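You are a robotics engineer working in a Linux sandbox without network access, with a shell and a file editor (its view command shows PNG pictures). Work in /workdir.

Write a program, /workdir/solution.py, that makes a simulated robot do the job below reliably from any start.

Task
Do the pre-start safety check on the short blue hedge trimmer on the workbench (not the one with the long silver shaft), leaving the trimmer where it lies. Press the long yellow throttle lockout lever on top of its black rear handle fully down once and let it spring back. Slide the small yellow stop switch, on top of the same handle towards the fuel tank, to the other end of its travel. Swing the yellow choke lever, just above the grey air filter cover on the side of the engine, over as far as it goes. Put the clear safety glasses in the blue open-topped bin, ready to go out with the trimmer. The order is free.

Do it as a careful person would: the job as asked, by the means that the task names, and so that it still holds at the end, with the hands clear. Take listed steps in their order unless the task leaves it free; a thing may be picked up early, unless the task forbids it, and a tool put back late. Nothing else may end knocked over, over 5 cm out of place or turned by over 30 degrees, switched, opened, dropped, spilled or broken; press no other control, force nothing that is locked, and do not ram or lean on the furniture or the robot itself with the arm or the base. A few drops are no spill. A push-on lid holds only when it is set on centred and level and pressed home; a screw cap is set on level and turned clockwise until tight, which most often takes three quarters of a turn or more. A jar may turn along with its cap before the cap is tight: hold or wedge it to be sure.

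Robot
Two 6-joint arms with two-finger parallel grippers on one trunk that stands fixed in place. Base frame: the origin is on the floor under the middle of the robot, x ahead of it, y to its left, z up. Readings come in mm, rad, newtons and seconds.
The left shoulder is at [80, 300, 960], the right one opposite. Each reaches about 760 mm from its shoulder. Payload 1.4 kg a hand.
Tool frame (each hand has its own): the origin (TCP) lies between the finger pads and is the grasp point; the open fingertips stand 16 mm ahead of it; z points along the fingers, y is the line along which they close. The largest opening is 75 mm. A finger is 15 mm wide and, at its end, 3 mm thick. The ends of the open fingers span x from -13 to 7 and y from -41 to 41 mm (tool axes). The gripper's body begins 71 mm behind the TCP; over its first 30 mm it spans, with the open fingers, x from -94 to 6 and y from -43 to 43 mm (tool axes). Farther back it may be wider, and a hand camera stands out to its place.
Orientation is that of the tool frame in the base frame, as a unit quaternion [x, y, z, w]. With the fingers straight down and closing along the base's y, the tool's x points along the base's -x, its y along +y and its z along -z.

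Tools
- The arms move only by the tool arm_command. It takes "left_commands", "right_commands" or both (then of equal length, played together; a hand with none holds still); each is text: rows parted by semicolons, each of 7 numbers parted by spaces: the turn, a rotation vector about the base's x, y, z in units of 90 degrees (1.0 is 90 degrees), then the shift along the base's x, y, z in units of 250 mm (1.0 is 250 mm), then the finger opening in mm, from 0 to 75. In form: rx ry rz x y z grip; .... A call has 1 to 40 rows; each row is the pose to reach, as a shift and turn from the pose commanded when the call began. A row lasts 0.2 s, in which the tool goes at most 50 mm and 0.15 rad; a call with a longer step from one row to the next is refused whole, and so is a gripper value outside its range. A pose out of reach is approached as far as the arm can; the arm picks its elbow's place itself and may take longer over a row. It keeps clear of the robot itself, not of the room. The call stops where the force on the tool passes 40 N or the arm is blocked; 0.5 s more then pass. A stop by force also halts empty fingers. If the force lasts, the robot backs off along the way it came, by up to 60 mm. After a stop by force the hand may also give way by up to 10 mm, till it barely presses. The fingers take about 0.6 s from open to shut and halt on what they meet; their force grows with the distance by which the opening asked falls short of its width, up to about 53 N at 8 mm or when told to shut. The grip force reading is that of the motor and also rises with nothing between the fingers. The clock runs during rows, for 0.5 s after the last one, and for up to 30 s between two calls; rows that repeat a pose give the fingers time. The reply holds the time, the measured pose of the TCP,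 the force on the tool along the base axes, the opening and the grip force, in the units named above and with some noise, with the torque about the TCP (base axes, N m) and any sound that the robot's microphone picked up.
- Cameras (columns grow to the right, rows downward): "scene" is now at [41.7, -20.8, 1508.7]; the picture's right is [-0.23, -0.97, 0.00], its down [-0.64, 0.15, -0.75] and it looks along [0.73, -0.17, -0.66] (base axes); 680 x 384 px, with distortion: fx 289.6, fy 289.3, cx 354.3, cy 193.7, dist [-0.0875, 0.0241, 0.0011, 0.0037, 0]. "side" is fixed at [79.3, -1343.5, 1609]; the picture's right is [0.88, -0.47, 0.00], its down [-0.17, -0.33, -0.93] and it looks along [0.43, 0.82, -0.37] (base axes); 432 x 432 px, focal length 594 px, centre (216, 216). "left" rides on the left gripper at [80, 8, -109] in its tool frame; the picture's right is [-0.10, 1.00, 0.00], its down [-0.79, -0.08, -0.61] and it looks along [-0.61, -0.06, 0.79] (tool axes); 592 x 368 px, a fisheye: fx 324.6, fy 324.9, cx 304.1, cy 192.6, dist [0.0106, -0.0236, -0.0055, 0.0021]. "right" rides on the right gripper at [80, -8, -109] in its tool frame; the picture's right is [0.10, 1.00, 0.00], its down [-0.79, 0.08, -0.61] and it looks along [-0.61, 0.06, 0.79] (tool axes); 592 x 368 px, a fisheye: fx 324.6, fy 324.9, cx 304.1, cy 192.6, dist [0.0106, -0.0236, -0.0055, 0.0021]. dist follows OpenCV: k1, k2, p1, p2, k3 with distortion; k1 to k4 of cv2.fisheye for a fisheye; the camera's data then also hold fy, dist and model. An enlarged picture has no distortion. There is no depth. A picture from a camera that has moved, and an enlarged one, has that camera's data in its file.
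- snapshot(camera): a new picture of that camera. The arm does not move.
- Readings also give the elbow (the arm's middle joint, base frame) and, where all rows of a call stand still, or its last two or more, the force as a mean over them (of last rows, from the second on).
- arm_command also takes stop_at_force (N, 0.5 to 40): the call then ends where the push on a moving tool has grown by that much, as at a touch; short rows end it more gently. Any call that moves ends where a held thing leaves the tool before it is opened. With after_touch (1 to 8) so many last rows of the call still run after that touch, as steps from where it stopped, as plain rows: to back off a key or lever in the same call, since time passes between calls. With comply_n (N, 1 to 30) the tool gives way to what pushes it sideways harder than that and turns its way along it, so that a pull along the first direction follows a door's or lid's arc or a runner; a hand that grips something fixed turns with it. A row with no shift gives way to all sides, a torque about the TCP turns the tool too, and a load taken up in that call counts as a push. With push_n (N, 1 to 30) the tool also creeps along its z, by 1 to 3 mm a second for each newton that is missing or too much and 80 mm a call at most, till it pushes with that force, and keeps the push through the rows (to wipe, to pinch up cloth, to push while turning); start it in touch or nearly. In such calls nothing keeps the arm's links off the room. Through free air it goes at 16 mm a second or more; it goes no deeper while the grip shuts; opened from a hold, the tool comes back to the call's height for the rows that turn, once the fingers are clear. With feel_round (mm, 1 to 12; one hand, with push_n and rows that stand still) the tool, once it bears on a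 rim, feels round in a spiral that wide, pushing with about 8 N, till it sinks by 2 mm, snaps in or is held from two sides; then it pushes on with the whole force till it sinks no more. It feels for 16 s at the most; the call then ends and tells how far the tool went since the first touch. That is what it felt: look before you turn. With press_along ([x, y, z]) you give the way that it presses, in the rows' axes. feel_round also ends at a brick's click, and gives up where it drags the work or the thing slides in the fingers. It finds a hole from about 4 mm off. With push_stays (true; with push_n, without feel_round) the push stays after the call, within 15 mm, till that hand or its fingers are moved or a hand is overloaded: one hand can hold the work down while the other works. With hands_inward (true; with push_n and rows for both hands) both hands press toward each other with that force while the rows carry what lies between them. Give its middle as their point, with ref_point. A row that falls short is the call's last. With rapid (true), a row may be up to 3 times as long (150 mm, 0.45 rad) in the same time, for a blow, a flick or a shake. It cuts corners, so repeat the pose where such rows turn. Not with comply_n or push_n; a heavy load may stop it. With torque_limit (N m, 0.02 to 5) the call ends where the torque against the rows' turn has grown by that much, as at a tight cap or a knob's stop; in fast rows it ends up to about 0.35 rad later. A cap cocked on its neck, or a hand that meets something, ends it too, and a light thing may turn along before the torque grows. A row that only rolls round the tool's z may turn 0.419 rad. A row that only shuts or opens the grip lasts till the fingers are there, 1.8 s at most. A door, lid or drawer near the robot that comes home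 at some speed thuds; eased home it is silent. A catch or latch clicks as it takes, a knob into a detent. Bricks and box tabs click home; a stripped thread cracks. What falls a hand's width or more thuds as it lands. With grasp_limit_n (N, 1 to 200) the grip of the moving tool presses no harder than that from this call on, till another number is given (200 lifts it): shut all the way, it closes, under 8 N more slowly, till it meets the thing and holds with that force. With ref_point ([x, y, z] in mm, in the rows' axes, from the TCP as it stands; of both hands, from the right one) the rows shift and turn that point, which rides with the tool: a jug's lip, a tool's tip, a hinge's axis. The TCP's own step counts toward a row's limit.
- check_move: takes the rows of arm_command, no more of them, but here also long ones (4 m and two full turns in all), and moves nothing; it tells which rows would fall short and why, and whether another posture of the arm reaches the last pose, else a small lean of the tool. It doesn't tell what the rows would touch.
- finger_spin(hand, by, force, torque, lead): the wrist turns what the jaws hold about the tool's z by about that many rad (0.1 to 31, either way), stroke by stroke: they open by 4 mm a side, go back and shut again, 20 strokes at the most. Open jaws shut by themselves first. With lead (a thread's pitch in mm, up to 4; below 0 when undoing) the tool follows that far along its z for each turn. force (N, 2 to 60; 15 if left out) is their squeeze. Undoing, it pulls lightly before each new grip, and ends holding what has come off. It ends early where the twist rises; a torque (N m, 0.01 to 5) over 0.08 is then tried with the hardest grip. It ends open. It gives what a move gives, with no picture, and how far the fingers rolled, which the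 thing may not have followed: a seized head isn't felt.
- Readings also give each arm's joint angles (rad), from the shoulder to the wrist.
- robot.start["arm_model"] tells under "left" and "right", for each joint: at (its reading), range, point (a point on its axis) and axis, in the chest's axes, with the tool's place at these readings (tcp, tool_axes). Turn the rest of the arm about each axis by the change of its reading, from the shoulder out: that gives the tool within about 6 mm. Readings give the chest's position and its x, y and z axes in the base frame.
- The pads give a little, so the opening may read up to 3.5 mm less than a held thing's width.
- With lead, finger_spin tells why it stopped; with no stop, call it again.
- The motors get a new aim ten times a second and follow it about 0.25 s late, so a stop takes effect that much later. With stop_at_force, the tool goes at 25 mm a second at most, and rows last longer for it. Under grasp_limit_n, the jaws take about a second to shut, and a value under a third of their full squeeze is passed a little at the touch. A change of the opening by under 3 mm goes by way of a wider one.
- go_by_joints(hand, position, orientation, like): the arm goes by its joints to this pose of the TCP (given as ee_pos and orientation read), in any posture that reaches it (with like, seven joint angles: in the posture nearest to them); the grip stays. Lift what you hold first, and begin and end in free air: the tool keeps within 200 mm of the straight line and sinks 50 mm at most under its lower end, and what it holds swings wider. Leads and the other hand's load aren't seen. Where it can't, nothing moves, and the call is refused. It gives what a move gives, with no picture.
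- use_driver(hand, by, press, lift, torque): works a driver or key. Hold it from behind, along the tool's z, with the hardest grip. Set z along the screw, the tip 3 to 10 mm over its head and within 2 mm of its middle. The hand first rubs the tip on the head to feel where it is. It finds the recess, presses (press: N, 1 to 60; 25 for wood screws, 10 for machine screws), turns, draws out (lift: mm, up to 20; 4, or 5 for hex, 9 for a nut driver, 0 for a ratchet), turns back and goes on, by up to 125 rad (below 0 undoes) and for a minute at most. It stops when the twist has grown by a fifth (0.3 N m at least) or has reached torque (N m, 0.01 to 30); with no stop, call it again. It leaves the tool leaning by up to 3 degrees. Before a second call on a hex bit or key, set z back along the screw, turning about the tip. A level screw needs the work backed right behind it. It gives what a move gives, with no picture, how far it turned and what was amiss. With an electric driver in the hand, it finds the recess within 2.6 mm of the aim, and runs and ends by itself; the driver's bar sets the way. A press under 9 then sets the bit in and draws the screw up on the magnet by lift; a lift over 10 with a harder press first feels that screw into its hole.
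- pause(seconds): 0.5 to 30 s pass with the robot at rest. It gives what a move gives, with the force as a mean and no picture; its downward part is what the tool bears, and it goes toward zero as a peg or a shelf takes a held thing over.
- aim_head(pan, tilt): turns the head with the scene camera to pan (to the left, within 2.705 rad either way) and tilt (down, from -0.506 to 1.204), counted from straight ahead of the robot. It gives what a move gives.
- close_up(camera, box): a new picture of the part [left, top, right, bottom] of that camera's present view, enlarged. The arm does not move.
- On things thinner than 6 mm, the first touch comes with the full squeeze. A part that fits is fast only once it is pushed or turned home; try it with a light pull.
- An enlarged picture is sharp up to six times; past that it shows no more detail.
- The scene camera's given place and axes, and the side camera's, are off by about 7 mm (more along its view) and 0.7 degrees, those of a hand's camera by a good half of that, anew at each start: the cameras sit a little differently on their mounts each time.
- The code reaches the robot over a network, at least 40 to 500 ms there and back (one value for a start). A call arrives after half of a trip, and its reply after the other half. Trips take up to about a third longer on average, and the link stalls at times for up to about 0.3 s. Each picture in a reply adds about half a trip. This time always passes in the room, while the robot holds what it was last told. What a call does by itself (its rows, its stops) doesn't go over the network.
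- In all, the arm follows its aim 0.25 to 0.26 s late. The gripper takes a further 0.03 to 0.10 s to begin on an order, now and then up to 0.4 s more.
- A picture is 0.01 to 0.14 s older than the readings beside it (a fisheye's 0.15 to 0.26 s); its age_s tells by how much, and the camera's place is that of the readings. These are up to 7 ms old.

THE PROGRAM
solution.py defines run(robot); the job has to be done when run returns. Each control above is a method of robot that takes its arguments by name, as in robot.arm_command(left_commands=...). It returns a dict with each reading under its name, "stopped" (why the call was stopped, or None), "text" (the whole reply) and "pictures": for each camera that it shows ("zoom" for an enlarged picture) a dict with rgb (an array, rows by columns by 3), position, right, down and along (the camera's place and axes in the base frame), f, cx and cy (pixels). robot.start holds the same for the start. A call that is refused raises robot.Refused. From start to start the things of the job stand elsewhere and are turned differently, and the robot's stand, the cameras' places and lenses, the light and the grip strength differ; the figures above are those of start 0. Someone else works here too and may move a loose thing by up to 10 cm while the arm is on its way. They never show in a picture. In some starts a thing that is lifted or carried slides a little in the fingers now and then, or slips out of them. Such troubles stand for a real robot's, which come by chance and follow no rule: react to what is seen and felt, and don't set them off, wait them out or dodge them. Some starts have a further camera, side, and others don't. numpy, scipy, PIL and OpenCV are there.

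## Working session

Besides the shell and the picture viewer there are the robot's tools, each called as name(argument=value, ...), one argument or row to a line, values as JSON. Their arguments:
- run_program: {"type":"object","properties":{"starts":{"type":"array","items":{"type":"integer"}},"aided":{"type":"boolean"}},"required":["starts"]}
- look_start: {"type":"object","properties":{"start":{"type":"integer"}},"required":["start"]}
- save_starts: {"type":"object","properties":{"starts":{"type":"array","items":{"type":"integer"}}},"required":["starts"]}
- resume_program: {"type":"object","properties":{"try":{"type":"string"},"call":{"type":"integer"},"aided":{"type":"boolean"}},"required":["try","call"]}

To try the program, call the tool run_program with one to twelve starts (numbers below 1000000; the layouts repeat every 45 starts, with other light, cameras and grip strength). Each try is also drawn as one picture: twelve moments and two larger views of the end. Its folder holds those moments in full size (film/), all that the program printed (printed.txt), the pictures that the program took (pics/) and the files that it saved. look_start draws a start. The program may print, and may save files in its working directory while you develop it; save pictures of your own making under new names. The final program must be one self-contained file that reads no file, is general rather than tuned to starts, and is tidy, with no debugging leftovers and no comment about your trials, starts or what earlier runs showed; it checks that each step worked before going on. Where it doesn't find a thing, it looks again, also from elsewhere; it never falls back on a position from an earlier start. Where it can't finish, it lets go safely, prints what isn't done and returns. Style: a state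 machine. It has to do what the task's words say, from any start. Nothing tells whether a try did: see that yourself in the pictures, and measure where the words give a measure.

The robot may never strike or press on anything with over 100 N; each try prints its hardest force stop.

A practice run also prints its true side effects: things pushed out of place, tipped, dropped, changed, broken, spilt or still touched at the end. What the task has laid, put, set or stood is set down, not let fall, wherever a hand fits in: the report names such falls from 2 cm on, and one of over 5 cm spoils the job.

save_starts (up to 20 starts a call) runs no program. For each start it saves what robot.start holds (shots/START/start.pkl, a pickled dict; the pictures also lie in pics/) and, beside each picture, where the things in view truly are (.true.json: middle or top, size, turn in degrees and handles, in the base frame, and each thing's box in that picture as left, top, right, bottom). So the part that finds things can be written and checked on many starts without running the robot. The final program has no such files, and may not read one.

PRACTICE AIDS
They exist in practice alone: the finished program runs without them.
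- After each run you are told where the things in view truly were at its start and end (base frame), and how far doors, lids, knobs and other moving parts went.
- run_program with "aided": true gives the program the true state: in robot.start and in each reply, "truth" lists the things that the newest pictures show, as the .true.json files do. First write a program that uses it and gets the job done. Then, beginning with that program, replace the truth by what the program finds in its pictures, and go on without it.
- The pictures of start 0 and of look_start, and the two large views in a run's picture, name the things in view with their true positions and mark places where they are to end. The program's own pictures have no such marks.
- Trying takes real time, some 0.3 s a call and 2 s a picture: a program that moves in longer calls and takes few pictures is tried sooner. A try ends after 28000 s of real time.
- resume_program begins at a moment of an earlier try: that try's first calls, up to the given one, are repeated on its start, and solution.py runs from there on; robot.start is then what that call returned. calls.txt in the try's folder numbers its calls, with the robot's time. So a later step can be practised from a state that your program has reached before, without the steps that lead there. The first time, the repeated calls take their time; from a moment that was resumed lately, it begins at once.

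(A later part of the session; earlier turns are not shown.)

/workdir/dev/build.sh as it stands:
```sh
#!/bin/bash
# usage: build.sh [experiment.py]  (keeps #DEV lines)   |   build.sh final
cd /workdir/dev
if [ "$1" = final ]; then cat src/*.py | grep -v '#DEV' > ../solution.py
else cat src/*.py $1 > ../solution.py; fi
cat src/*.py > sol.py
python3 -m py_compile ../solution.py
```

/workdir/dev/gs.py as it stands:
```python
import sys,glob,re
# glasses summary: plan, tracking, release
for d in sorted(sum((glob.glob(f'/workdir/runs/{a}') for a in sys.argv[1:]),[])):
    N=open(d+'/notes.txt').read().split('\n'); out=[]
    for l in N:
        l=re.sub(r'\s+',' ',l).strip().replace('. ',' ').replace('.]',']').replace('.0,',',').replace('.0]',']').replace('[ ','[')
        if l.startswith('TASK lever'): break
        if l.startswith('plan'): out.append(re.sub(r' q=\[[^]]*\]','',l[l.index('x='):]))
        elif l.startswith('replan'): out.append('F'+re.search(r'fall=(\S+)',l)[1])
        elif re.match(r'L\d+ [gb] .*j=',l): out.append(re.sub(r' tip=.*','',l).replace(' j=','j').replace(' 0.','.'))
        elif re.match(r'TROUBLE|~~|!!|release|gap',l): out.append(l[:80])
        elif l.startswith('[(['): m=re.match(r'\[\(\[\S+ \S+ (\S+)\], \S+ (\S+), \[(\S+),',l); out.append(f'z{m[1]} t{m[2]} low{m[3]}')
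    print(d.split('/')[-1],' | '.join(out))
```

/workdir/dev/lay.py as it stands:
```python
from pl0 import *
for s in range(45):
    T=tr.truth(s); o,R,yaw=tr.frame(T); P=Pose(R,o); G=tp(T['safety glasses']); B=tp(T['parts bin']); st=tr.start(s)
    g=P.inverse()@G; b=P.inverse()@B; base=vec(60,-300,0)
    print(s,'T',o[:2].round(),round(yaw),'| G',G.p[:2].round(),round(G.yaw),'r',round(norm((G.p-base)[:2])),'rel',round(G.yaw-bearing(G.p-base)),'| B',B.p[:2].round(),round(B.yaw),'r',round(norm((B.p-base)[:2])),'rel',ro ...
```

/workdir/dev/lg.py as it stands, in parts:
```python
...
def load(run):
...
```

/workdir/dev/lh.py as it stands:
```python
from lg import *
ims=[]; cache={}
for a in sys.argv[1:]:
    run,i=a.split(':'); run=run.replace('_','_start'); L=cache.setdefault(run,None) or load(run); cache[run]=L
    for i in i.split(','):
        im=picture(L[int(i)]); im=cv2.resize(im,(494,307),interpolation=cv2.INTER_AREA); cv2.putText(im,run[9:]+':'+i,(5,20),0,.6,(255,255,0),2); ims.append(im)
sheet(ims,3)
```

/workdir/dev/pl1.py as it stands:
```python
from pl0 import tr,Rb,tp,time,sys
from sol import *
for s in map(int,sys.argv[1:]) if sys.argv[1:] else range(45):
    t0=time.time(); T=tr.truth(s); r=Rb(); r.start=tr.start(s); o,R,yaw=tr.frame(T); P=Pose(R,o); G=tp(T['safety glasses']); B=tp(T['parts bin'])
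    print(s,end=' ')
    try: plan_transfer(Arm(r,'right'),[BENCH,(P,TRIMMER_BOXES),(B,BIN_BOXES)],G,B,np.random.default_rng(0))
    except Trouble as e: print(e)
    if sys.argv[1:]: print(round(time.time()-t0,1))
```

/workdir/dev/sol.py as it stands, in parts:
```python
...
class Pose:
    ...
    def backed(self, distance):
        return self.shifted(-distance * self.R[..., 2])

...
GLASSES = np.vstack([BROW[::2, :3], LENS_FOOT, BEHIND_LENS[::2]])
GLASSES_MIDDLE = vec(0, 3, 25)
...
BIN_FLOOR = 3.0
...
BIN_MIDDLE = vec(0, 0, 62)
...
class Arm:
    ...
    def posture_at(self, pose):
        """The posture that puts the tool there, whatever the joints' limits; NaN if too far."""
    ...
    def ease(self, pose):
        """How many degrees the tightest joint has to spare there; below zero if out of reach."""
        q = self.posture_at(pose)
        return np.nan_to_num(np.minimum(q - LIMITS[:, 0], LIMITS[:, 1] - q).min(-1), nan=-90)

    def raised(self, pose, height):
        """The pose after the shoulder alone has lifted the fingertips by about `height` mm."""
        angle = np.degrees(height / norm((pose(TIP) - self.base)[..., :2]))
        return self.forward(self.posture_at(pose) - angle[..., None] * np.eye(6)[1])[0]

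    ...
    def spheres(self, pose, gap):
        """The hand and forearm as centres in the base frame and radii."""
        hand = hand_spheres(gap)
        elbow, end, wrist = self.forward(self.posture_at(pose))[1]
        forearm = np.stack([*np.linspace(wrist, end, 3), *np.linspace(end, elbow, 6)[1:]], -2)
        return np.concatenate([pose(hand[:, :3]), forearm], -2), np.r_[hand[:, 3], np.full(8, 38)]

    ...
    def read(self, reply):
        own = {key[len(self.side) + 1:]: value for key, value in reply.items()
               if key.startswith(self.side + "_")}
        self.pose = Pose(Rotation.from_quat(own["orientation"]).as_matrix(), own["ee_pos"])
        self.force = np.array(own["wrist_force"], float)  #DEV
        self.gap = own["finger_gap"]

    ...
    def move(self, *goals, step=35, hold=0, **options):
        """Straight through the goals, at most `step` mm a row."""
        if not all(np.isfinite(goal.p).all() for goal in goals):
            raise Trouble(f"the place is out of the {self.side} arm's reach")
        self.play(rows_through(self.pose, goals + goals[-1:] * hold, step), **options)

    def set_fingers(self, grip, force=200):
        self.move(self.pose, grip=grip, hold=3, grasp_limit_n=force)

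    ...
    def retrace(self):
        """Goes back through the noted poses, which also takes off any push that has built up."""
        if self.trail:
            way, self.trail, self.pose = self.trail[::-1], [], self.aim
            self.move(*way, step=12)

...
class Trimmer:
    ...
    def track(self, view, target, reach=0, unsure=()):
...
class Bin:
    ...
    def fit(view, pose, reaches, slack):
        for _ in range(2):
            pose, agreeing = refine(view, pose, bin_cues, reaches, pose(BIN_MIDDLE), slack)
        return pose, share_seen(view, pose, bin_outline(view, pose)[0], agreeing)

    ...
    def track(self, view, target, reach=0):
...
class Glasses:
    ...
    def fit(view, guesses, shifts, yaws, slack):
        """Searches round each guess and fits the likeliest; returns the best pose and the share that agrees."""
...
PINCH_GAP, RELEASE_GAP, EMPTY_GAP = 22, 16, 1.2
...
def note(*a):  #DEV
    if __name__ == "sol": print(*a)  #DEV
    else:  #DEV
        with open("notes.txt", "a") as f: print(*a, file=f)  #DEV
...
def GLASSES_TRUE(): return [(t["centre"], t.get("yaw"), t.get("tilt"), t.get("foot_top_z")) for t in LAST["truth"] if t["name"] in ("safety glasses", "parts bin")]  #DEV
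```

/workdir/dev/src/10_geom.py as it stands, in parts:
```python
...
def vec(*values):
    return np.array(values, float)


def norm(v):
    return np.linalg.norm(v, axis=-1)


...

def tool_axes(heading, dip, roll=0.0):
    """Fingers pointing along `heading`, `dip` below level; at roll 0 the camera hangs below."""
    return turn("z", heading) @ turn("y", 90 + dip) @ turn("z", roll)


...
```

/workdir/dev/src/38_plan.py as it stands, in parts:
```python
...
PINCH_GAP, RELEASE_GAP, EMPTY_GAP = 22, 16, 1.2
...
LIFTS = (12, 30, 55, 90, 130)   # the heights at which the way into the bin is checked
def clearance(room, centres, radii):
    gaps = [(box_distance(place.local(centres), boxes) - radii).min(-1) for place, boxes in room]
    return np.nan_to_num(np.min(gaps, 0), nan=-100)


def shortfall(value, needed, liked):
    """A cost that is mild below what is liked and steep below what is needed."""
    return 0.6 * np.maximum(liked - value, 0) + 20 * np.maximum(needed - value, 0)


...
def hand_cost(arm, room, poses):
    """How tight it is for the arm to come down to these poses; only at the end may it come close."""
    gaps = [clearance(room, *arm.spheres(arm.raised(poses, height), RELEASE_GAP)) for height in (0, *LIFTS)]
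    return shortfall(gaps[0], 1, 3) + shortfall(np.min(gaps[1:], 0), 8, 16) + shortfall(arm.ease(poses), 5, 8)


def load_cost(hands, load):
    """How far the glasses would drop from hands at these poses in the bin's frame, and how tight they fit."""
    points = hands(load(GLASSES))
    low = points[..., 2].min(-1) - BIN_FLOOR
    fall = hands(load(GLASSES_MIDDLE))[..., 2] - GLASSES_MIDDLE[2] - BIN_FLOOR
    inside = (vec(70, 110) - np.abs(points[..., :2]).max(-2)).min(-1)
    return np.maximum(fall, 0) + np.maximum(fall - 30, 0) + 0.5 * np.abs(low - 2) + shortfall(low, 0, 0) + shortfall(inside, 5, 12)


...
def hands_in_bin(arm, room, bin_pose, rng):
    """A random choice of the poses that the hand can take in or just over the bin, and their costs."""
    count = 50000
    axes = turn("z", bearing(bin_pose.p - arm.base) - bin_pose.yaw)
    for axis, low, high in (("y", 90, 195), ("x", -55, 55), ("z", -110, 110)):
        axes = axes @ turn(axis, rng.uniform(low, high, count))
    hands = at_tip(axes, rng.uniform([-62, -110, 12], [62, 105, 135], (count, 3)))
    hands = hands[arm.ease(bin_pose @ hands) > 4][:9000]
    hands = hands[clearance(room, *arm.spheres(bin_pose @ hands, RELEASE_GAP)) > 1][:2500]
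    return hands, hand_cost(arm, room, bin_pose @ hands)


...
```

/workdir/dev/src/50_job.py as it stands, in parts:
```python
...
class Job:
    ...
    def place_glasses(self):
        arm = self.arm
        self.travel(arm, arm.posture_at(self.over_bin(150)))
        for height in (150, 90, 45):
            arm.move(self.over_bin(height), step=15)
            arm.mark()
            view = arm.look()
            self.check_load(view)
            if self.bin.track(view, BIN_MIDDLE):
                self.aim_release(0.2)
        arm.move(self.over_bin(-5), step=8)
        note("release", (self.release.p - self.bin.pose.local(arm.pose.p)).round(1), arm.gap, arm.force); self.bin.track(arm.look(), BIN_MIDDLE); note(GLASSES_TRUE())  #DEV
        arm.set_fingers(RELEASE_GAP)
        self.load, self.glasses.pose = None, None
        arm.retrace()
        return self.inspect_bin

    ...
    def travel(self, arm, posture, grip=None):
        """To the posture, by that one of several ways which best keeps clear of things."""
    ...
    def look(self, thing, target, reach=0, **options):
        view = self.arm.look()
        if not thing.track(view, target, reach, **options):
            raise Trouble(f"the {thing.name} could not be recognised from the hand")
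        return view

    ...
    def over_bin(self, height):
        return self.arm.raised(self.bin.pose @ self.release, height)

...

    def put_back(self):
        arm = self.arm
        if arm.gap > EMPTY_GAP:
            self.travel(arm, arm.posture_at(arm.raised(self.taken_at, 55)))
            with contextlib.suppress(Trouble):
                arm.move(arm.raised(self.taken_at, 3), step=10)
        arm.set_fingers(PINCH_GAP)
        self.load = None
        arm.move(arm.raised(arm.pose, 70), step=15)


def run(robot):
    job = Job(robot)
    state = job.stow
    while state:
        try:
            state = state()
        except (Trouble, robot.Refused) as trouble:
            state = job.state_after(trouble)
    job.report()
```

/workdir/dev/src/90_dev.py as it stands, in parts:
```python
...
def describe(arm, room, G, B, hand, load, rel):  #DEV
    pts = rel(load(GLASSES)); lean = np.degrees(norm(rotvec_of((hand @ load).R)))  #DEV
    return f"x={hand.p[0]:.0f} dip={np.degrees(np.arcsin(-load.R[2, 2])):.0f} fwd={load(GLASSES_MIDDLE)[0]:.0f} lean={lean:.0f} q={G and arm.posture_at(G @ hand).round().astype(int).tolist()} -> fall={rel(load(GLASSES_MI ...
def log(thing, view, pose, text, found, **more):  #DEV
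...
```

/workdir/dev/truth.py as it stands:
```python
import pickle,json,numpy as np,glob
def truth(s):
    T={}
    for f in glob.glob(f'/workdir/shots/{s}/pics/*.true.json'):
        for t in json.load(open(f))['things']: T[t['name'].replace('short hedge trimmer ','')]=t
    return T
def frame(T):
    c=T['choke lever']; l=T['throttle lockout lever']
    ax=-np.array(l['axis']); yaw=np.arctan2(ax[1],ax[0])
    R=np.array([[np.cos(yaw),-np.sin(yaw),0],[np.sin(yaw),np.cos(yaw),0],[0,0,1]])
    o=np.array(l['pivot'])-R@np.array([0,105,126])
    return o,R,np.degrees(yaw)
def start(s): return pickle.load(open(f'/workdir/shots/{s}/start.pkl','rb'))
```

```bash
cd /workdir/dev; ./build.sh; ls ../runs | tail -20; python3 gs.py '028_*'; cat ../runs/028_start81/calls.txt | cut -c1-150 | sed -n 30,70p; cat pl0.py
```

```text
024_start2
025_start2
025_start5
026_start15
026_start18
026_start31
026_start5
027_start15
027_start23
027_start31
027_start38
027_start44
027_start7
028_start68
028_start69
028_start73
028_start76
028_start81
028_start89
029_start81
028_start68 x=39 dip=66 fwd=28 lean=20 -> fall=35 low=6 tilt=47 clear=1 | L4 g.66j1/1 | L5 g.82j5/4 | L6 g.83j3/1 | L7 g.68j5/2 | gap 4.2 | L8 g.28 LOSTj6/2 | L9 g held.74j14/5 | L10 b.77j14/3 | L11 g.73j4/4 | F49 | L12 g.59j7/7 | L13 b.50j16/1 | F46 | L14 g.52j4/2 | L15 b.67j3/1 | F46 | L16 b.00 LOSTj0/0 | release [1.3 2 6.9] 3.5 [-0.7 0.4 0.6] | L17 b.27 LOSTj5/1 | z984 t53 low913 | L18 b 1.00j12/4 | z945 t0 low924
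028_start69 x=-47 dip=66 fwd=34 lean=0 -> fall=27 low=3 tilt=41 clear=2 | L4 g.93j23/4 | L5 g.10 LOSTj6/2 | TROUBLE the glasses could not be recognised from the hand | x=-45 dip=78 fwd=33 lean=20 -> fall=28 low=0 tilt=52 clear=3 | L10 g.97j22/4 | L11 g.97j6/1 | L12 g.95j3/1 | L13 g.93j2/0 | gap 4.0 | L14 g.68j3/2 | L15 b.83j19/3 | L16 g.87j6/4 | F27 | L17 g.84j7/3 | L18 b.00 LOSTj0/0 | L19 b.60j10/1 | F28 | L20 b.00 LOSTj0/0 | release [-1.8 -0.6 -4 ] 3.8 [-5.8 1.1 -0.2] | L21 b.00 LOSTj0/0 | z976 t59 low903 | L22 b.94j21/2 | z944 t90 low920
028_start73 x=44 dip=90 fwd=30 lean=20 -> fall=34 low=6 tilt=60 clear=1 | L4 g.95j11/3 | L5 g.93j4/1 | L6 g.82j3/1 | L7 g.83j0/1 | gap 4.0 | L8 g.92j3/2 | L9 b.83j10/4 | L10 g.95j0/1 | F27 | L11 g.76j1/1 | L12 b.27 LOSTj6/1 | L13 b.60j8/1 | F26 | L14 b.23 LOSTj5/1 | release [1.6 0.3 -1.3] 4.1 [-10.6 2.1 -2.5] | L15 b.20 LOSTj6/1 | z974 t60 low902 | L16 b.55j14/3 | z944 t90 low920
028_start76 x=46 dip=66 fwd=34 lean=10 -> fall=33 low=4 tilt=49 clear=2 | L4 g.99j5/2 | L5 g.96j2/0 | L6 g.93j2/1 | L7 g.79j3/1 | gap 3.8 | L8 g.85j2/1 | L9 b.84j7/3 | L10 g.86j1/1 | F31 | L11 g.80j2/1 | L12 b.23 LOSTj11/1 | L13 b.47j3/1 | F28 | L14 b.23 LOSTj4/1 | release [2.7 -0.6 -8.7] 4.1 [-10.2 2.3 -1.3] | L15 b.00 LOSTj0/0 | z979 t46 low912 | L16 b.72j6/1 | z945 t0 low924
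028_start81 x=-48 dip=42 fwd=-16 lean=0 -> fall=28 low=1 tilt=77 clear=6 | L4 g.89j15/4 | L5 g.84j4/0 | L6 g.71j5/3 | gap 3.9 | L7 g.77j4/3 | L8 b.83j20/5 | L9 g.61j2/5 | F29 | L10 g.68j1/5 | L11 b.78j10/1 | F26 | L12 g.60j1/3 | L13 b.71j5/1 | F27 | L14 b.53j7/1 | F27 | release [1.5 -0.4 -5.1] 3.9 [-10.2 -2.5 -0.5] | L15 b.45j1/0 | z984 t73 low922 | L16 b.79j14/1 | z944 t90 low920
028_start89 x=46 dip=42 fwd=-16 lean=20 -> fall=43 low=4 tilt=62 clear=1 | L4 g.73j11/3 | L5 g.62j5/2 | L6 g.70j1/2 | L7 g.67j4/1 | gap 4.1 | L8 g.58j3/4 | L9 b.66j21/3 | L10 g.90j2/3 | F41 | L11 g.77j6/1 | L12 b.51j4/0 | F46 | L13 g.90j2/2 | L14 b.43 LOSTj10/4 | L15 g.76j2/1 | L16 b.52j13/1 | F45 | release [-5.4 1.7 3.7] 4.2 [7.5 -0.8 2.9] | L17 b.42 LOSTj9/0 | z990 t63 low914 | L18 b.98j5/0 | z945 t0 low924
30 50.6 s snapshot
31 52.4 s arm_command
32 52.6 s snapshot
33 54.2 s arm_command
34 54.3 s snapshot
35 56.4 s arm_command
36 56.6 s snapshot
37 58.3 s arm_command
38 61.5 s arm_command
39 68.0 s arm_command
40 68.2 s snapshot
41 72.0 s arm_command
from sol import *
import truth as tr, time, sys
class Rb: pass
def tp(t): return Pose(turn('z',t['yaw']),[*t['centre'][:2],920])
def clearance(obst,centres,radii):
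    return np.min([(box_distance(P.local(centres),B)-radii).min(-1) for P,B in obst],0)
def lens_grasps(xs=(0,30,45,54)):
    out=[]
    for x in sorted({*xs,*[-x for x in xs]}):
        k=np.argmin(np.abs(BROW[:,0]-x)); p,t=BROW[k,:3],BROW[k,3:]
        for flip in (0,180):
            for dip in (45,60,75,90,105,120,135):
                R=tool_axes(bearing(t)+flip,dip); out.append((Pose(R,vec(p[0],p[1],34)),(round(p[0]),flip,dip)))
    return out
rng=np.random.default_rng(0)
def hand_poses(arm,B,obst,N=60000):
    az=bearing(B.p-arm.base)-B.yaw
    tips=rng.uniform([-62,-110,15],[62,105,130],(N,3)); 
    R=turn('z',az)@turn('y',rng.uniform(95,195,N))@turn('x',rng.uniform(-55,55,N))@turn('z',rng.uniform(-112,112,N))
    H=at_tip(R,tips); H=H[arm.ease(B@H)>6][:12000]
    c=clearance(obst,*arm.spheres(B@H,20)); return H[c>6],c[c>6]
if __name__=='__main__':
  for s in map(int,sys.argv[1:]) if sys.argv[1:] else range(45):
    t0=time.time(); T=tr.truth(s); r=Rb(); r.start=tr.start(s); o,R,yaw=tr.frame(T); P=Pose(R,o); G=tp(T['safety glasses']); B=tp(T['parts bin'])
    obst=[(P,TRIMMER_BOXES),(P,vec([-245,700,-1200,900,-40,0])),(B,BIN_BOXES)]; arm=Arm(r,'right')
    H,c=hand_poses(arm,B,obst); best=[]
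    for g,tag in lens_grasps():
      for lean in (0,20,-20):
        gl=g.turned(rotation(np.radians(lean)*np.cross(UP,g.R[:,1])),g.p); pose=G@gl
        if arm.ease(pose)<6 or arm.ease(pose.backed(70))<0 or clearance(obst,*arm.spheres(pose,22))<8: continue
        pts=H(g.local(np.vstack([GLASSES,GLASSES_MIDDLE]))); ok=(np.abs(pts[...,0]).max(1)<66)&(np.abs(pts[...,1]).max(1)<107)&(pts[...,2].min(1)>-2)
        if ok.any(): i=np.flatnonzero(ok)[pts[ok,-1,2].argmin()]; best.append((round(pts[i,-1,2]-BIN_FLOOR-25),round(pts[i,:,2].min()-3),tag,lean,arm.posture_at(B@H[i]).round().astype(int).tolist()))
        break
    best.sort(); print(s,len(c),len(best),best[:1],[b[0] for b in best if b[3]==0][:1],round(time.time()-t0,1))
```

```bash
cd /workdir/dev; time python3 pl1.py 2>&1 | cut -c1-200
```

```text
0 plan 1508 109 9 [9] x=-18 dip=48 fwd=-5 lean=0 q=[3, 29, 78, 52, -37, -58] -> fall=-1 low=2 tilt=10 clear=15 q=[-27, 53, 41, 40, -9, -21]
1 plan 914 51 16 [11] x=31 dip=60 fwd=-16 lean=0 q=[11, 25, 82, 43, -4, -8] -> fall=2 low=2 tilt=12 clear=5 q=[-5, 50, 38, 65, 10, 43]
2 plan 1425 37 11 [11] x=-49 dip=48 fwd=-20 lean=0 q=[8, 33, 74, 44, -31, -41] -> fall=-0 low=2 tilt=8 clear=17 q=[-22, 42, 60, 46, -34, -51]
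3 plan 1954 69 5 [5] x=-0 dip=48 fwd=6 lean=0 q=[30, 7, 110, 27, 23, 28] -> fall=-0 low=2 tilt=10 clear=15 q=[-1, 4, 113, 22, -11, 3]
4 plan 923 89 29 [13] x=29 dip=48 fwd=-10 lean=10 q=[17, 34, 71, 55, -39, -74] -> fall=14 low=1 tilt=27 clear=11 q=[-5, 52, 30, 75, 15, 73]
5 plan 948 142 15 [11] x=25 dip=84 fwd=19 lean=10 q=[1, 12, 97, 59, -2, 51] -> fall=3 low=0 tilt=28 clear=15 q=[-27, 55, 32, 66, -2, -95]
6 plan 738 118 32 [13] x=24 dip=84 fwd=19 lean=20 q=[19, 35, 66, 58, -2, 68] -> fall=17 low=0 tilt=33 clear=8 q=[-13, 54, 29, 62, -16, -58]
7 plan 1324 11 20 [19] x=-38 dip=36 fwd=-8 lean=10 q=[8, 34, 80, 21, -35, -42] -> fall=1 low=2 tilt=11 clear=7 q=[-21, 38, 74, 22, -40, -43]
8 plan 813 80 19 [11] x=-39 dip=48 fwd=-15 lean=0 q=[18, -5, 122, 22, -11, -12] -> fall=6 low=0 tilt=15 clear=4 q=[-8, 52, 34, 66, -22, -57]
9 plan 1415 84 6 [6] x=0 dip=48 fwd=6 lean=0 q=[17, 34, 70, 49, -34, -49] -> fall=-0 low=2 tilt=11 clear=14 q=[-12, 47, 51, 37, 5, -11]
10 plan 1527 59 5 [5] x=-0 dip=48 fwd=6 lean=0 q=[8, 25, 87, 26, -1, -1] -> fall=-0 low=2 tilt=7 clear=17 q=[-11, 57, 33, 48, -11, -2]
11 plan 1887 70 15 [15] x=-15 dip=72 fwd=14 lean=20 q=[21, 10, 102, 42, -6, -63] -> fall=-1 low=2 tilt=9 clear=13 q=[-15, 41, 54, 71, -12, -8]
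12 plan 1344 67 8 [8] x=-18 dip=48 fwd=17 lean=0 q=[-3, 15, 100, 23, 7, 8] -> fall=-1 low=2 tilt=8 clear=12 q=[-16, 40, 62, 44, 25, 44]
13 plan 968 65 30 [17] x=-26 dip=66 fwd=22 lean=20 q=[21, 33, 71, 46, -7, -54] -> fall=7 low=2 tilt=14 clear=2 q=[-4, 40, 56, 51, 14, 37]
14 plan 1879 135 11 [9] x=25 dip=78 fwd=21 lean=10 q=[9, 1, 109, 59, 11, 83] -> fall=0 low=0 tilt=11 clear=11 q=[-24, 47, 43, 75, 11, -1]
15 plan 813 88 25 [17] x=37 dip=84 fwd=25 lean=20 q=[-41, 9, 103, 48, -6, -91] -> fall=6 low=1 tilt=39 clear=12 q=[-72, 59, 31, 55, 12, -88]
16 plan 1841 100 11 [11] x=28 dip=60 fwd=23 lean=10 q=[17, 6, 105, 59, 30, 90] -> fall=-0 low=2 tilt=10 clear=9 q=[-15, 33, 68, 50, 13, 3]
17 plan 1856 54 11 [11] x=-49 dip=54 fwd=-23 lean=0 q=[8, 9, 104, 40, -25, -40] -> fall=-0 low=2 tilt=6 clear=14 q=[-11, 15, 98, 31, 17, 13]
18 plan 1149 54 9 [9] x=-1 dip=42 fwd=7 lean=0 q=[33, 47, 53, 49, -38, -45] -> fall=-0 low=2 tilt=12 clear=18 q=[20, 56, 36, 52, 33, 52]
19 plan 1384 100 20 [11] x=-49 dip=54 fwd=-23 lean=0 q=[3, -5, 118, 39, -25, -39] -> fall=8 low=0 tilt=14 clear=11 q=[-19, 47, 39, 69, -5, -27]
20 plan 1194 123 11 [9] x=-17 dip=60 fwd=16 lean=10 q=[18, 10, 100, 57, -29, -84] -> fall=2 low=1 tilt=22 clear=18 q=[-27, 55, 31, 67, 17, 71]
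21 plan 1839 135 9 [9] x=-16 dip=66 fwd=15 lean=10 q=[9, 6, 104, 52, -19, -70] -> fall=-0 low=2 tilt=9 clear=17 q=[-30, 40, 56, 62, 10, 47]
22 plan 1632 108 10 [10] x=26 dip=72 fwd=22 lean=10 q=[4, 15, 94, 58, 15, 77] -> fall=-0 low=2 tilt=10 clear=15 q=[-30, 42, 51, 74, -12, -76]
23 plan 255 60 72 [16] x=39 dip=66 fwd=28 lean=20 q=[22, 51, 40, 64, -19, -78] -> fall=38 low=10 tilt=46 clear=2 q=[-9, 62, 28, 23, 7, -16]
24 plan 357 115 55 [18] x=45 dip=72 fwd=34 lean=20 q=[19, 20, 89, 48, 15, 81] -> fall=31 low=2 tilt=51 clear=2 q=[-16, 61, 30, 22, 17, -9]
25 plan 853 110 23 [10] x=25 dip=78 fwd=21 lean=10 q=[14, 9, 100, 60, 11, 86] -> fall=10 low=0 tilt=21 clear=5 q=[-8, 53, 31, 65, 4, -19]
26 plan 1697 73 7 [7] x=0 dip=48 fwd=6 lean=0 q=[21, 9, 106, 29, -24, -30] -> fall=-1 low=2 tilt=8 clear=15 q=[-21, 26, 85, 26, -6, -18]
27 plan 1869 130 9 [8] x=-37 dip=72 fwd=28 lean=0 q=[29, 20, 86, 62, -14, -50] -> fall=-0 low=2 tilt=7 clear=9 q=[-13, 51, 35, 77, -6, 3]
28 plan 385 81 55 [17] x=43 dip=78 fwd=26 lean=20 q=[8, 34, 71, 55, -13, 89] -> fall=32 low=1 tilt=69 clear=2 q=[-13, 56, 30, 37, -2, -13]
29 plan 957 93 25 [13] x=36 dip=66 fwd=28 lean=20 q=[30, 25, 83, 57, 27, 100] -> fall=8 low=0 tilt=18 clear=4 q=[-8, 54, 32, 57, -9, -34]
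30 plan 870 68 37 [15] x=39 dip=66 fwd=28 lean=20 q=[28, 42, 57, 52, -11, -61] -> fall=20 low=2 tilt=33 clear=3 q=[0, 57, 30, 41, 8, -25]
31 plan 288 119 56 [16] x=46 dip=66 fwd=34 lean=10 q=[-15, 37, 62, 58, 13, 52] -> fall=32 low=1 tilt=51 clear=2 q=[-6, 62, 29, 20, 24, -21]
32 plan 690 93 28 [16] x=38 dip=36 fwd=-8 lean=0 q=[43, 44, 57, 59, 51, 66] -> fall=12 low=2 tilt=21 clear=6 q=[-1, 48, 43, 48, -1, 20]
33 plan 963 94 16 [8] x=20 dip=66 fwd=-12 lean=0 q=[21, 24, 81, 60, -19, -51] -> fall=4 low=2 tilt=5 clear=2 q=[-2, 52, 33, 77, -8, -20]
34 plan 1668 122 11 [11] x=-39 dip=48 fwd=-15 lean=0 q=[-2, 15, 98, 44, -36, -54] -> fall=-0 low=2 tilt=10 clear=15 q=[-18, 31, 79, 29, 32, 22]
35 plan 1085 91 18 [10] x=-40 dip=42 fwd=27 lean=0 q=[34, 10, 110, 12, -7, -6] -> fall=4 low=0 tilt=33 clear=7 q=[-7, 55, 33, 71, 33, 102]
36 plan 852 22 39 [12] x=-48 dip=42 fwd=-16 lean=0 q=[21, 45, 57, 41, -33, -36] -> fall=27 low=1 tilt=74 clear=7 q=[11, 56, 55, -3, 56, -62]
37 plan 1280 100 9 [7] x=-27 dip=66 fwd=22 lean=0 q=[39, 35, 65, 62, -16, -41] -> fall=1 low=0 tilt=21 clear=14 q=[-7, 48, 42, 70, -14, 19]
38 plan 1203 74 15 [8] x=-21 dip=72 fwd=-14 lean=0 q=[18, 15, 93, 57, 9, 29] -> fall=1 low=2 tilt=9 clear=3 q=[-7, 33, 67, 65, 10, 1]
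39 plan 985 75 24 [13] x=26 dip=72 fwd=22 lean=20 q=[25, 27, 78, 57, 20, 97] -> fall=7 low=1 tilt=14 clear=3 q=[-6, 51, 36, 64, -9, -31]
40 plan 1696 25 17 [17] x=-17 dip=60 fwd=16 lean=20 q=[15, 40, 61, 43, -5, 29] -> fall=0 low=2 tilt=13 clear=16 q=[-7, 51, 37, 75, -24, -26]
41 plan 1099 120 14 [12] x=-41 dip=66 fwd=-24 lean=0 q=[25, 5, 105, 51, -15, -37] -> fall=2 low=2 tilt=9 clear=8 q=[-2, 43, 49, 76, 21, 37]
42 plan 1874 114 10 [10] x=25 dip=78 fwd=21 lean=10 q=[10, 9, 100, 61, 12, 88] -> fall=0 low=2 tilt=12 clear=10 q=[-22, 47, 43, 77, 9, -13]
43 plan 1044 99 14 [14] x=-48 dip=42 fwd=-16 lean=0 q=[9, 37, 67, 52, -43, -58] -> fall=-0 low=2 tilt=8 clear=11 q=[-21, 51, 49, 33, -31, -33]
44 plan 389 12 82 [21] x=47 dip=48 fwd=-20 lean=20 q=[8, 47, 54, 35, -12, -41] -> fall=42 low=7 tilt=58 clear=1 q=[-6, 53, 30, 50, 3, 91]
real	2m15.867s
user	2m13.231s
sys	0m1.227s
```

```bash
cd /workdir/dev; python3 gs.py '027_start15'; sed -n 44,60p ../runs/027_start15/calls.txt; cat ../runs/029_start81/notes.txt; cat lg.py
```

```text
027_start15 x=53 lean=20 -> fall=-0 low=2 tilt=11 clear=15 | L4 g.83j13/5 | L5 g.79j3/0 | L6 g.74j1/1 | TROUBLE the hand could not be lined up with the glasses | x=-53 lean=0 -> fall=33 low=1 tilt=48 clear=13 | L11 g.93j12/3 | L12 g.90j3/0 | L13 g.72j1/1 | gap 4.1 | L14 g.31 LOSTj3/3 | L15 g held.72j4/5 | F26 | L16 b.74j23/3 | L17 g.68j2/5 | F32 | L18 g.63j3/1 | L19 b.57j11/1 | F33 | L20 g.64j0/0 | L21 b.47j2/0 | F33 | release [2.4 0.9 -0.5] 3.7 | L22 b.33 LOSTj2/1 | z984 t47 low915 | L23 b.59j18/6 | z945 t0 low924
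44 67.2 s snapshot
45 68.5 s arm_command
46 69.9 s arm_command
47 69.9 s snapshot
48 71.4 s arm_command
49 71.5 s snapshot
50 73.5 s arm_command
51 73.5 s snapshot
52 75.2 s arm_command
53 78.5 s arm_command
54 85.5 s arm_command
55 85.6 s snapshot
56 92.5 s arm_command
57 92.5 s snapshot
58 98.2 s arm_command
59 98.2 s snapshot
60 99.6 s arm_command
from ov import *
import pickle,sys
def load(run):
    L=[]
    import glob
    for path in sorted(glob.glob(f'/workdir/runs/{run}/log*.pkl')):
      with open(path,'rb') as f:
        while True:
            try: L.append(pickle.load(f))
            except EOFError: break
    if isinstance(L[0],list): L=L[0]
    for d in L:
        v=View.__new__(View); v.__dict__.update(d['view']); v.rgb,v.blind=[cv2.imdecode(a,-1) if a.ndim==1 else a for a in (v.rgb,v.blind)]; v.rgb=v.rgb.astype(np.float32); d['v']=v; d['P']=Pose(*d['pose']); d['T']=d['tool'] and Pose(*d['tool'])
        d['tr']={t['name'].replace('short hedge trimmer ',''):t for t in d.get('truth') or [] if isinstance(t,dict)}
    return L
def picture(d,k=1,P=None):
    v=d['v']; P=P or d['P']; n=d.get('name','trimmer')
    if n=='trimmer': im=draw(v,P,None,d['states'],k=k)
    elif n=='bin': im=draw(v,P,bin_cues(v,P,4),k=k,extra=[(P(bin_outline(v,P)[0]),(255,0,0))])
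    else: im=draw(v,P,k=k,extra=[(P(GLASSES_LINES),(255,0,0))])
    b=cv2.resize(v.blind,None,fx=k,fy=k); im[cv2.morphologyEx(b,cv2.MORPH_GRADIENT,np.ones((2,2)))>0]=(0,255,255)
    return im[::-1,::-1].copy() if v.fisheye else im
if __name__=='__main__':
    L=load(sys.argv[1]); ims=[]
    for i in map(int,sys.argv[2:]):
        im=picture(L[i]); cv2.putText(im,str(i),(5,20),0,.7,(255,255,0),2); ims.append(im)
    sheet(ims,3)cat: ../runs/029_start81/notes.txt: No such file or directory
```

```bash
cd /workdir/dev; grep -n "^plan\|^replan" ../runs/027_start15/notes.txt | cut -c1-220; python3 lh.py 027_15:13,20,22 028_81:6,14,15; ls ../runs/029_start81
```

```text
12:plan 673 14 [19, 29, 41, 26, 37, 41] x=53 lean=20 q=[-28, 9, 109, 45, 46, 92] -> fall=-0 low=2 tilt=11 clear=15 q=[-67, 57, 34, 51, 36, 48]
27:plan 668 29 [39, 42, 40, 38, 42, 40] x=-53 lean=0 q=[-69, -3, 120, 34, -35, -46] -> fall=33 low=1 tilt=48 clear=13 q=[-78, 50, 33, 59, -16, -92]
36:replan 31 x=-55 lean=0 q=None -> fall=26 low=1 tilt=41 clear=8 q=[-79, 52, 32, 58, -16, -88]
41:replan 37 x=-54 lean=0 q=None -> fall=32 low=1 tilt=48 clear=6 q=[-78, 50, 32, 55, -11, -90]
45:replan 38 x=-51 lean=0 q=None -> fall=33 low=1 tilt=49 clear=7 q=[-77, 49, 32, 56, -8, -90]
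49:replan 37 x=-51 lean=0 q=None -> fall=33 low=0 tilt=49 clear=8 q=[-77, 50, 32, 57, -8, -91]
(614, 1482, 3)
calls.txt
film
film.png
pics
printed.txt
solution.py
```

View /workdir/dev/v.png

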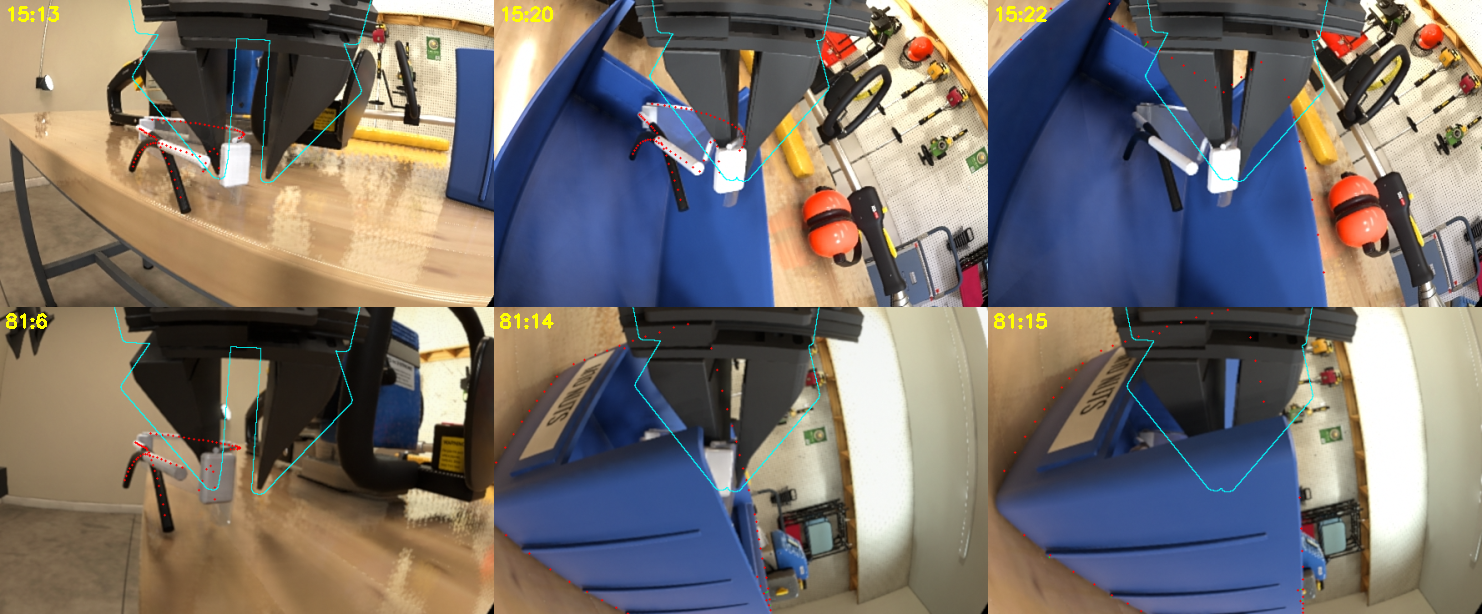

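```bash
cd /workdir/dev; python3 - <<'E'
import re
p='src/38_plan.py'; s=open(p).read()
s=s.replace('''    """How tight it is for the arm to come down to these poses; only at the end may it come close."""
    gaps = [clearance(room, *arm.spheres(arm.raised(poses, height), RELEASE_GAP)) for height in (0, *LIFTS)]
    return shortfall(gaps[0], 1, 3) + shortfall(np.min(gaps[1:], 0), 8, 16) + shortfall(arm.ease(poses), 5, 8)
''','''    """How tight it is for the arm to come down to these poses; only at the end may it come close.

    The fingers should be side by side there, or the glasses would stay lying on the lower one."""
    gaps = [clearance(room, *arm.spheres(arm.raised(poses, height), RELEASE_GAP)) for height in (0, *LIFTS)]
    return (shortfall(gaps[0], 1, 3) + shortfall(np.min(gaps[1:], 0), 8, 16) + shortfall(arm.ease(poses), 5, 8)
            + shortfall(-np.abs(elevation(poses.R[..., 1])), -24, -10))
''')
s=s.replace('''    """How far the glasses would drop from hands at these poses in the bin's frame, and how tight they fit."""
    points = hands(load(GLASSES))
    low = points[..., 2].min(-1) - BIN_FLOOR
    fall = hands(load(GLASSES_MIDDLE))[..., 2] - GLASSES_MIDDLE[2] - BIN_FLOOR
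    inside = (vec(70, 110) - np.abs(points[..., :2]).max(-2)).min(-1)
    return np.maximum(fall, 0) + np.maximum(fall - 30, 0) + 0.5 * np.abs(low - 2) + shortfall(low, 0, 0) + shortfall(inside, 5, 12)
''','''    """Rates hands at these poses in the bin's frame: the glasses should touch the floor, keep clear of
    the walls and lie as flat as can be."""
    points = hands(load(GLASSES))
    low = points[..., 2].min(-1) - BIN_FLOOR
    propped = hands(load(GLASSES_MIDDLE))[..., 2] - GLASSES_MIDDLE[2] - BIN_FLOOR
    inside = (vec(70, 110) - np.abs(points[..., :2]).max(-2)).min(-1)
    return (np.maximum(propped, 0) + shortfall(elevation(hands.R @ load.R[:, 2]), 25, 40)
            + shortfall(low, 0, 2) + shortfall(-low, -12, -2) + shortfall(inside, 5, 12))
''')
s=s.replace("hands = hands[arm.ease(bin_pose @ hands) > 4][:9000]","hands = hands[(arm.ease(bin_pose @ hands) > 4) & (np.abs(elevation(hands.R[..., 1])) < 26)][:9000]")
s=s.replace("count = 50000","count = 80000")
open(p,'w').write(s)
p='src/10_geom.py'; s=open(p).read()
s=s.replace('''def tool_axes(''','''def elevation(v):
    return np.degrees(np.arctan2(v[..., 2], norm(v[..., :2])))


def tool_axes(''')
open(p,'w').write(s)
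p='src/90_dev.py'; s=open(p).read()
s=s.replace("clear={clearance(","roll={elevation(rel.R[:, 1]):.0f} clear={clearance(")
open(p,'w').write(s)
E
./build.sh; python3 pl1.py 15 23 24 28 30 31 35 36 44 6 | cut -c1-200
```

```text
15 plan 1273 88 33 [25] x=41 dip=54 fwd=-18 lean=20 q=[-35, 11, 102, 51, 38, 97] -> fall=1 low=1 tilt=19 roll=18 clear=14 q=[-70, 57, 32, 52, 28, 56]
3.0
23 plan 211 60 66 [16] x=39 dip=66 fwd=28 lean=20 q=[22, 51, 40, 64, -19, -78] -> fall=36 low=9 tilt=46 roll=-16 clear=2 q=[-9, 61, 30, 21, 1, -17]
2.4
24 plan 420 115 57 [18] x=45 dip=72 fwd=34 lean=20 q=[19, 20, 89, 48, 15, 81] -> fall=31 low=4 tilt=50 roll=-11 clear=3 q=[-15, 61, 29, 23, 12, -6]
2.6
28 plan 452 81 51 [16] x=45 dip=78 fwd=33 lean=20 q=[16, 34, 68, 60, 14, 97] -> fall=28 low=3 tilt=50 roll=-6 clear=2 q=[-10, 59, 29, 30, 15, 2]
2.5
30 plan 908 68 42 [13] x=38 dip=72 fwd=28 lean=20 q=[30, 45, 50, 59, -5, -60] -> fall=24 low=1 tilt=38 roll=-12 clear=4 q=[-5, 55, 34, 36, -9, -21]
2.6
31 plan 286 119 63 [15] x=-46 dip=72 fwd=34 lean=10 q=[-3, 43, 51, 66, -6, -46] -> fall=36 low=11 tilt=48 roll=7 clear=1 q=[-8, 60, 29, 25, -6, 5]
2.5
35 plan 1531 91 25 [13] x=44 dip=90 fwd=30 lean=10 q=[23, 16, 93, 61, 1, 98] -> fall=10 low=1 tilt=25 roll=13 clear=5 q=[-17, 54, 30, 72, -2, 27]
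3.0
36 plan 506 22 130 [19] x=-20 dip=60 fwd=-10 lean=20 q=[28, 58, 28, 64, -20, -67] -> fall=37 low=13 tilt=49 roll=-23 clear=0 q=[10, 66, 29, 23, 59, 1]
2.4
44 plan 486 12 483 [32] x=46 dip=42 fwd=-16 lean=20 q=[7, 43, 64, 24, -17, -41] -> fall=42 low=12 tilt=51 roll=42 clear=2 q=[-4, 54, 27, 55, 5, 79]
2.4
6 plan 1168 118 25 [15] x=41 dip=36 fwd=26 lean=0 q=[34, 37, 70, 50, 51, 62] -> fall=1 low=2 tilt=5 roll=-5 clear=10 q=[-12, 57, 39, 29, 2, -5]
2.9
```

```bash
cd /workdir/dev; python3 lay.py | cut -c1-170
```

```text
0 T [690.  54.] 0 | G [ 502. -185.] 76 r 457 rel 61 | B [ 656. -563.] -96 r 651 rel -72 | inT [-188. -239.] [ -34. -617.] True
1 T [690. 140.] 0 | G [ 547. -215.] -177 r 494 rel -187 | B [ 610. -404.] 38 r 560 rel 49 | inT [-143. -355.] [ -80. -544.] True
2 T [690. 170.] 0 | G [ 541. -123.] 93 r 513 rel 73 | B [ 599. -405.] -40 r 549 rel -29 | inT [-149. -293.] [ -91. -575.] True
3 T [590. 201.] 0 | G [ 431. -153.] 175 r 399 rel 153 | B [ 494. -311.] -108 r 434 rel -107 | inT [-159. -354.] [ -96. -512.] True
4 T [690. 210.] 0 | G [528. -68.] -103 r 522 rel -129 | B [ 614. -343.] 124 r 556 rel 128 | inT [-162. -278.] [ -76. -553.] True
5 T [590.  32.] 0 | G [ 410. -226.] -67 r 358 rel -79 | B [ 545. -572.] -12 r 556 rel 17 | inT [-180. -258.] [ -45. -604.] True
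6 T [690. 187.] 0 | G [515. -66.] -65 r 512 rel -92 | B [ 646. -426.] 63 r 599 rel 75 | inT [-175. -253.] [ -44. -613.] True
7 T [740.  69.] 0 | G [ 588. -116.] 86 r 559 rel 67 | B [ 626. -400.] -49 r 575 rel -39 | inT [-152. -185.] [-114. -469.] True
8 T [590. 165.] 0 | G [ 412. -128.] 61 r 392 rel 35 | B [ 621. -302.] 151 r 561 rel 151 | inT [-178. -293.] [  31. -467.] True
9 T [690. 125.] 0 | G [498. -90.] 74 r 486 rel 48 | B [ 673. -403.] -71 r 622 rel -61 | inT [-192. -215.] [ -17. -528.] True
10 T [690. 145.] 0 | G [ 567. -247.] -171 r 510 rel -177 | B [ 699. -420.] -110 r 650 rel -99 | inT [-123. -392.] [   9. -565.] True
11 T [590. 122.] 0 | G [ 460. -188.] -90 r 415 rel -106 | B [ 519. -402.] -92 r 470 rel -79 | inT [-130. -310.] [ -71. -524.] True
12 T [640.  -1.] 0 | G [ 502. -357.] 174 r 446 rel 181 | B [ 548. -526.] 180 r 538 rel 205 | inT [-138. -356.] [ -92. -525.] True
13 T [690. 153.] 0 | G [ 561. -157.] -90 r 521 rel -106 | B [ 598. -358.] 114 r 541 rel 120 | inT [-129. -310.] [ -92. -511.] True
14 T [590.  24.] 0 | G [ 389. -211.] -91 r 341 rel -106 | B [ 489. -496.] -113 r 472 rel -88 | inT [-201. -235.] [-101. -520.] True
15 T [ 580. -537.] -45 | G [ 300. -580.] 23 r 369 rel 72 | B [ 167. -877.] 112 r 587 rel 191 | inT [-168. -228.] [ -52. -532.] True
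16 T [540.  94.] 0 | G [ 411. -216.] -90 r 361 rel -103 | B [ 533. -445.] -116 r 495 rel -99 | inT [-129. -310.] [  -7. -539.] True
17 T [590. 106.] 0 | G [ 431. -154.] 89 r 399 rel 68 | B [ 542. -413.] -99 r 495 rel -86 | inT [-159. -260.] [ -48. -519.] True
18 T [627. 380.] 0 | G [498.  70.] -90 r 573 rel -130 | B [ 638. -194.] -146 r 588 rel -156 | inT [-129. -310.] [  11. -574.] True
19 T [540. 130.] 0 | G [ 384. -192.] 83 r 342 rel 65 | B [ 554. -453.] 168 r 517 rel 185 | inT [-156. -322.] [  14. -583.] True
20 T [590.  37.] 0 | G [ 418. -156.] -69 r 386 rel -91 | B [ 545. -547.] 158 r 544 rel 185 | inT [-172. -193.] [ -45. -584.] True
21 T [590.  37.] 0 | G [ 428. -244.] -92 r 372 rel -101 | B [ 480. -533.] -166 r 480 rel -137 | inT [-162. -281.] [-110. -570.] True
22 T [590.  63.] 0 | G [ 461. -247.] -90 r 404 rel -98 | B [ 471. -534.] -43 r 473 rel -13 | inT [-129. -310.] [-119. -597.] True
23 T [740. 158.] 0 | G [ 552. -105.] 73 r 529 rel 51 | B [ 773. -396.] 109 r 719 rel 117 | inT [-188. -263.] [  33. -554.] True
24 T [690. 123.] 0 | G [ 494. -108.] -97 r 475 rel -121 | B [ 714. -461.] -15 r 674 rel -1 | inT [-196. -231.] [  24. -584.] True
25 T [549. 130.] 0 | G [ 420. -180.] -90 r 379 rel -108 | B [ 617. -391.] 39 r 564 rel 48 | inT [-129. -310.] [  68. -521.] True
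26 T [590.  84.] 0 | G [413. -95.] 59 r 408 rel 29 | B [ 576. -458.] -84 r 540 rel -67 | inT [-177. -179.] [ -14. -542.] True
27 T [590. 149.] 0 | G [ 413. -141.] -73 r 387 rel -97 | B [ 525. -398.] -94 r 475 rel -82 | inT [-177. -290.] [ -65. -547.] True
28 T [740. 197.] 0 | G [ 566. -120.] -116 r 537 rel -136 | B [ 727. -383.] 157 r 672 rel 164 | inT [-174. -317.] [ -13. -580.] True
29 T [640. 217.] 0 | G [486. -69.] -96 r 485 rel -124 | B [ 609. -337.] 46 r 550 rel 50 | inT [-154. -286.] [ -31. -554.] True
30 T [690. 241.] 0 | G [513. -75.] 61 r 506 rel 35 | B [ 703. -361.] -156 r 646 rel -151 | inT [-177. -316.] [  13. -602.] True
31 T [740.   3.] 0 | G [ 557. -389.] -103 r 505 rel -93 | B [ 734. -474.] -173 r 696 rel -159 | inT [-183. -392.] [  -6. -477.] True
32 T [690. 227.] 0 | G [512. -67.] 121 r 509 rel 94 | B [ 668. -340.] 61 r 609 rel 65 | inT [-178. -294.] [ -22. -567.] True
33 T [640. 204.] 0 | G [ 463. -117.] -113 r 443 rel -137 | B [ 607. -318.] 95 r 547 rel 97 | inT [-177. -321.] [ -33. -522.] True
34 T [640.  33.] 0 | G [ 457. -208.] 86 r 408 rel 73 | B [ 559. -546.] -138 r 556 rel -112 | inT [-183. -241.] [ -81. -579.] True
35 T [590. 145.] 0 | G [426. -73.] -110 r 431 rel -142 | B [ 587. -408.] 154 r 538 rel 166 | inT [-164. -218.] [  -3. -553.] True
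36 T [740. 198.] 0 | G [549.  10.] 103 r 579 rel 71 | B [ 751. -378.] -146 r 695 rel -140 | inT [-191. -188.] [  11. -576.] True
37 T [590. 217.] 0 | G [429. -16.] -80 r 466 rel -118 | B [ 525. -313.] 53 r 465 rel 55 | inT [-161. -233.] [ -65. -530.] True
38 T [525. 180.] 0 | G [ 435. -178.] -5 r 394 rel -23 | B [ 535. -354.] 88 r 478 rel 94 | inT [ -90. -358.] [  10. -534.] True
39 T [640. 217.] 0 | G [511. -93.] -90 r 496 rel -115 | B [ 603. -340.] 52 r 544 rel 56 | inT [-129. -310.] [ -37. -557.] True
40 T [590. 218.] 0 | G [ 564. -145.] -179 r 527 rel -196 | B [ 579. -320.] -60 r 519 rel -58 | inT [ -26. -363.] [ -11. -538.] True
41 T [540. 203.] 0 | G [349. -97.] 92 r 353 rel 57 | B [ 569. -373.] 50 r 514 rel 58 | inT [-191. -300.] [  29. -576.] True
42 T [590.  66.] 0 | G [ 427. -208.] -96 r 378 rel -110 | B [ 487. -484.] -115 r 465 rel -92 | inT [-163. -274.] [-103. -550.] True
43 T [690. 161.] 0 | G [513. -92.] 112 r 498 rel 87 | B [ 668. -405.] -42 r 617 rel -32 | inT [-177. -253.] [ -22. -566.] True
44 T [733. 180.] 0 | G [ 711. -202.] -169 r 658 rel -178 | B [ 716. -388.] 6 r 662 rel 14 | inT [ -22. -382.] [ -17. -568.] True
```

```bash
cd /workdir/dev; python3 - <<'E'
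p='src/50_job.py'; s=open(p).read()
a=s.index("        arm.move(self.over_bin(-5), step=8)\n"); b=s.index("        arm.retrace()\n        return self.inspect_bin")
s=s[:a]+"        self.let_go(self.over_bin(-5))\n"+s[b:]
a=s.index("    def put_back(self):"); b=s.index("\n\ndef run(robot)")
s=s[:a]+'''    def let_go(self, pose):
        """Sets the glasses down there, and feels just above them that they do not hang on a finger."""
        arm = self.arm
        for way_out in (arm.raised(pose, 40), pose.backed(40), arm.raised(pose.backed(45), 10)):
            arm.move(pose, step=8)
            note("release", (pose.p - arm.pose.p).round(1), arm.gap, arm.force); self.bin.track(arm.look(), BIN_MIDDLE); note(GLASSES_TRUE())  #DEV
            arm.set_fingers(RELEASE_GAP)
            arm.move(way_out, step=10)
            arm.set_fingers(0, 15)
            note("gap", arm.gap)  #DEV
            if arm.gap < EMPTY_GAP:
                break
        self.load, self.glasses.pose = None, None

    def put_back(self):
        arm = self.arm
        self.travel(arm, arm.posture_at(arm.raised(self.taken_at, 55)))
        self.let_go(self.taken_at)
        arm.move(arm.raised(arm.pose, 40), step=15)
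'''+s[b:]
open(p,'w').write(s)
E
./build.sh
```

```text
(no output)
```

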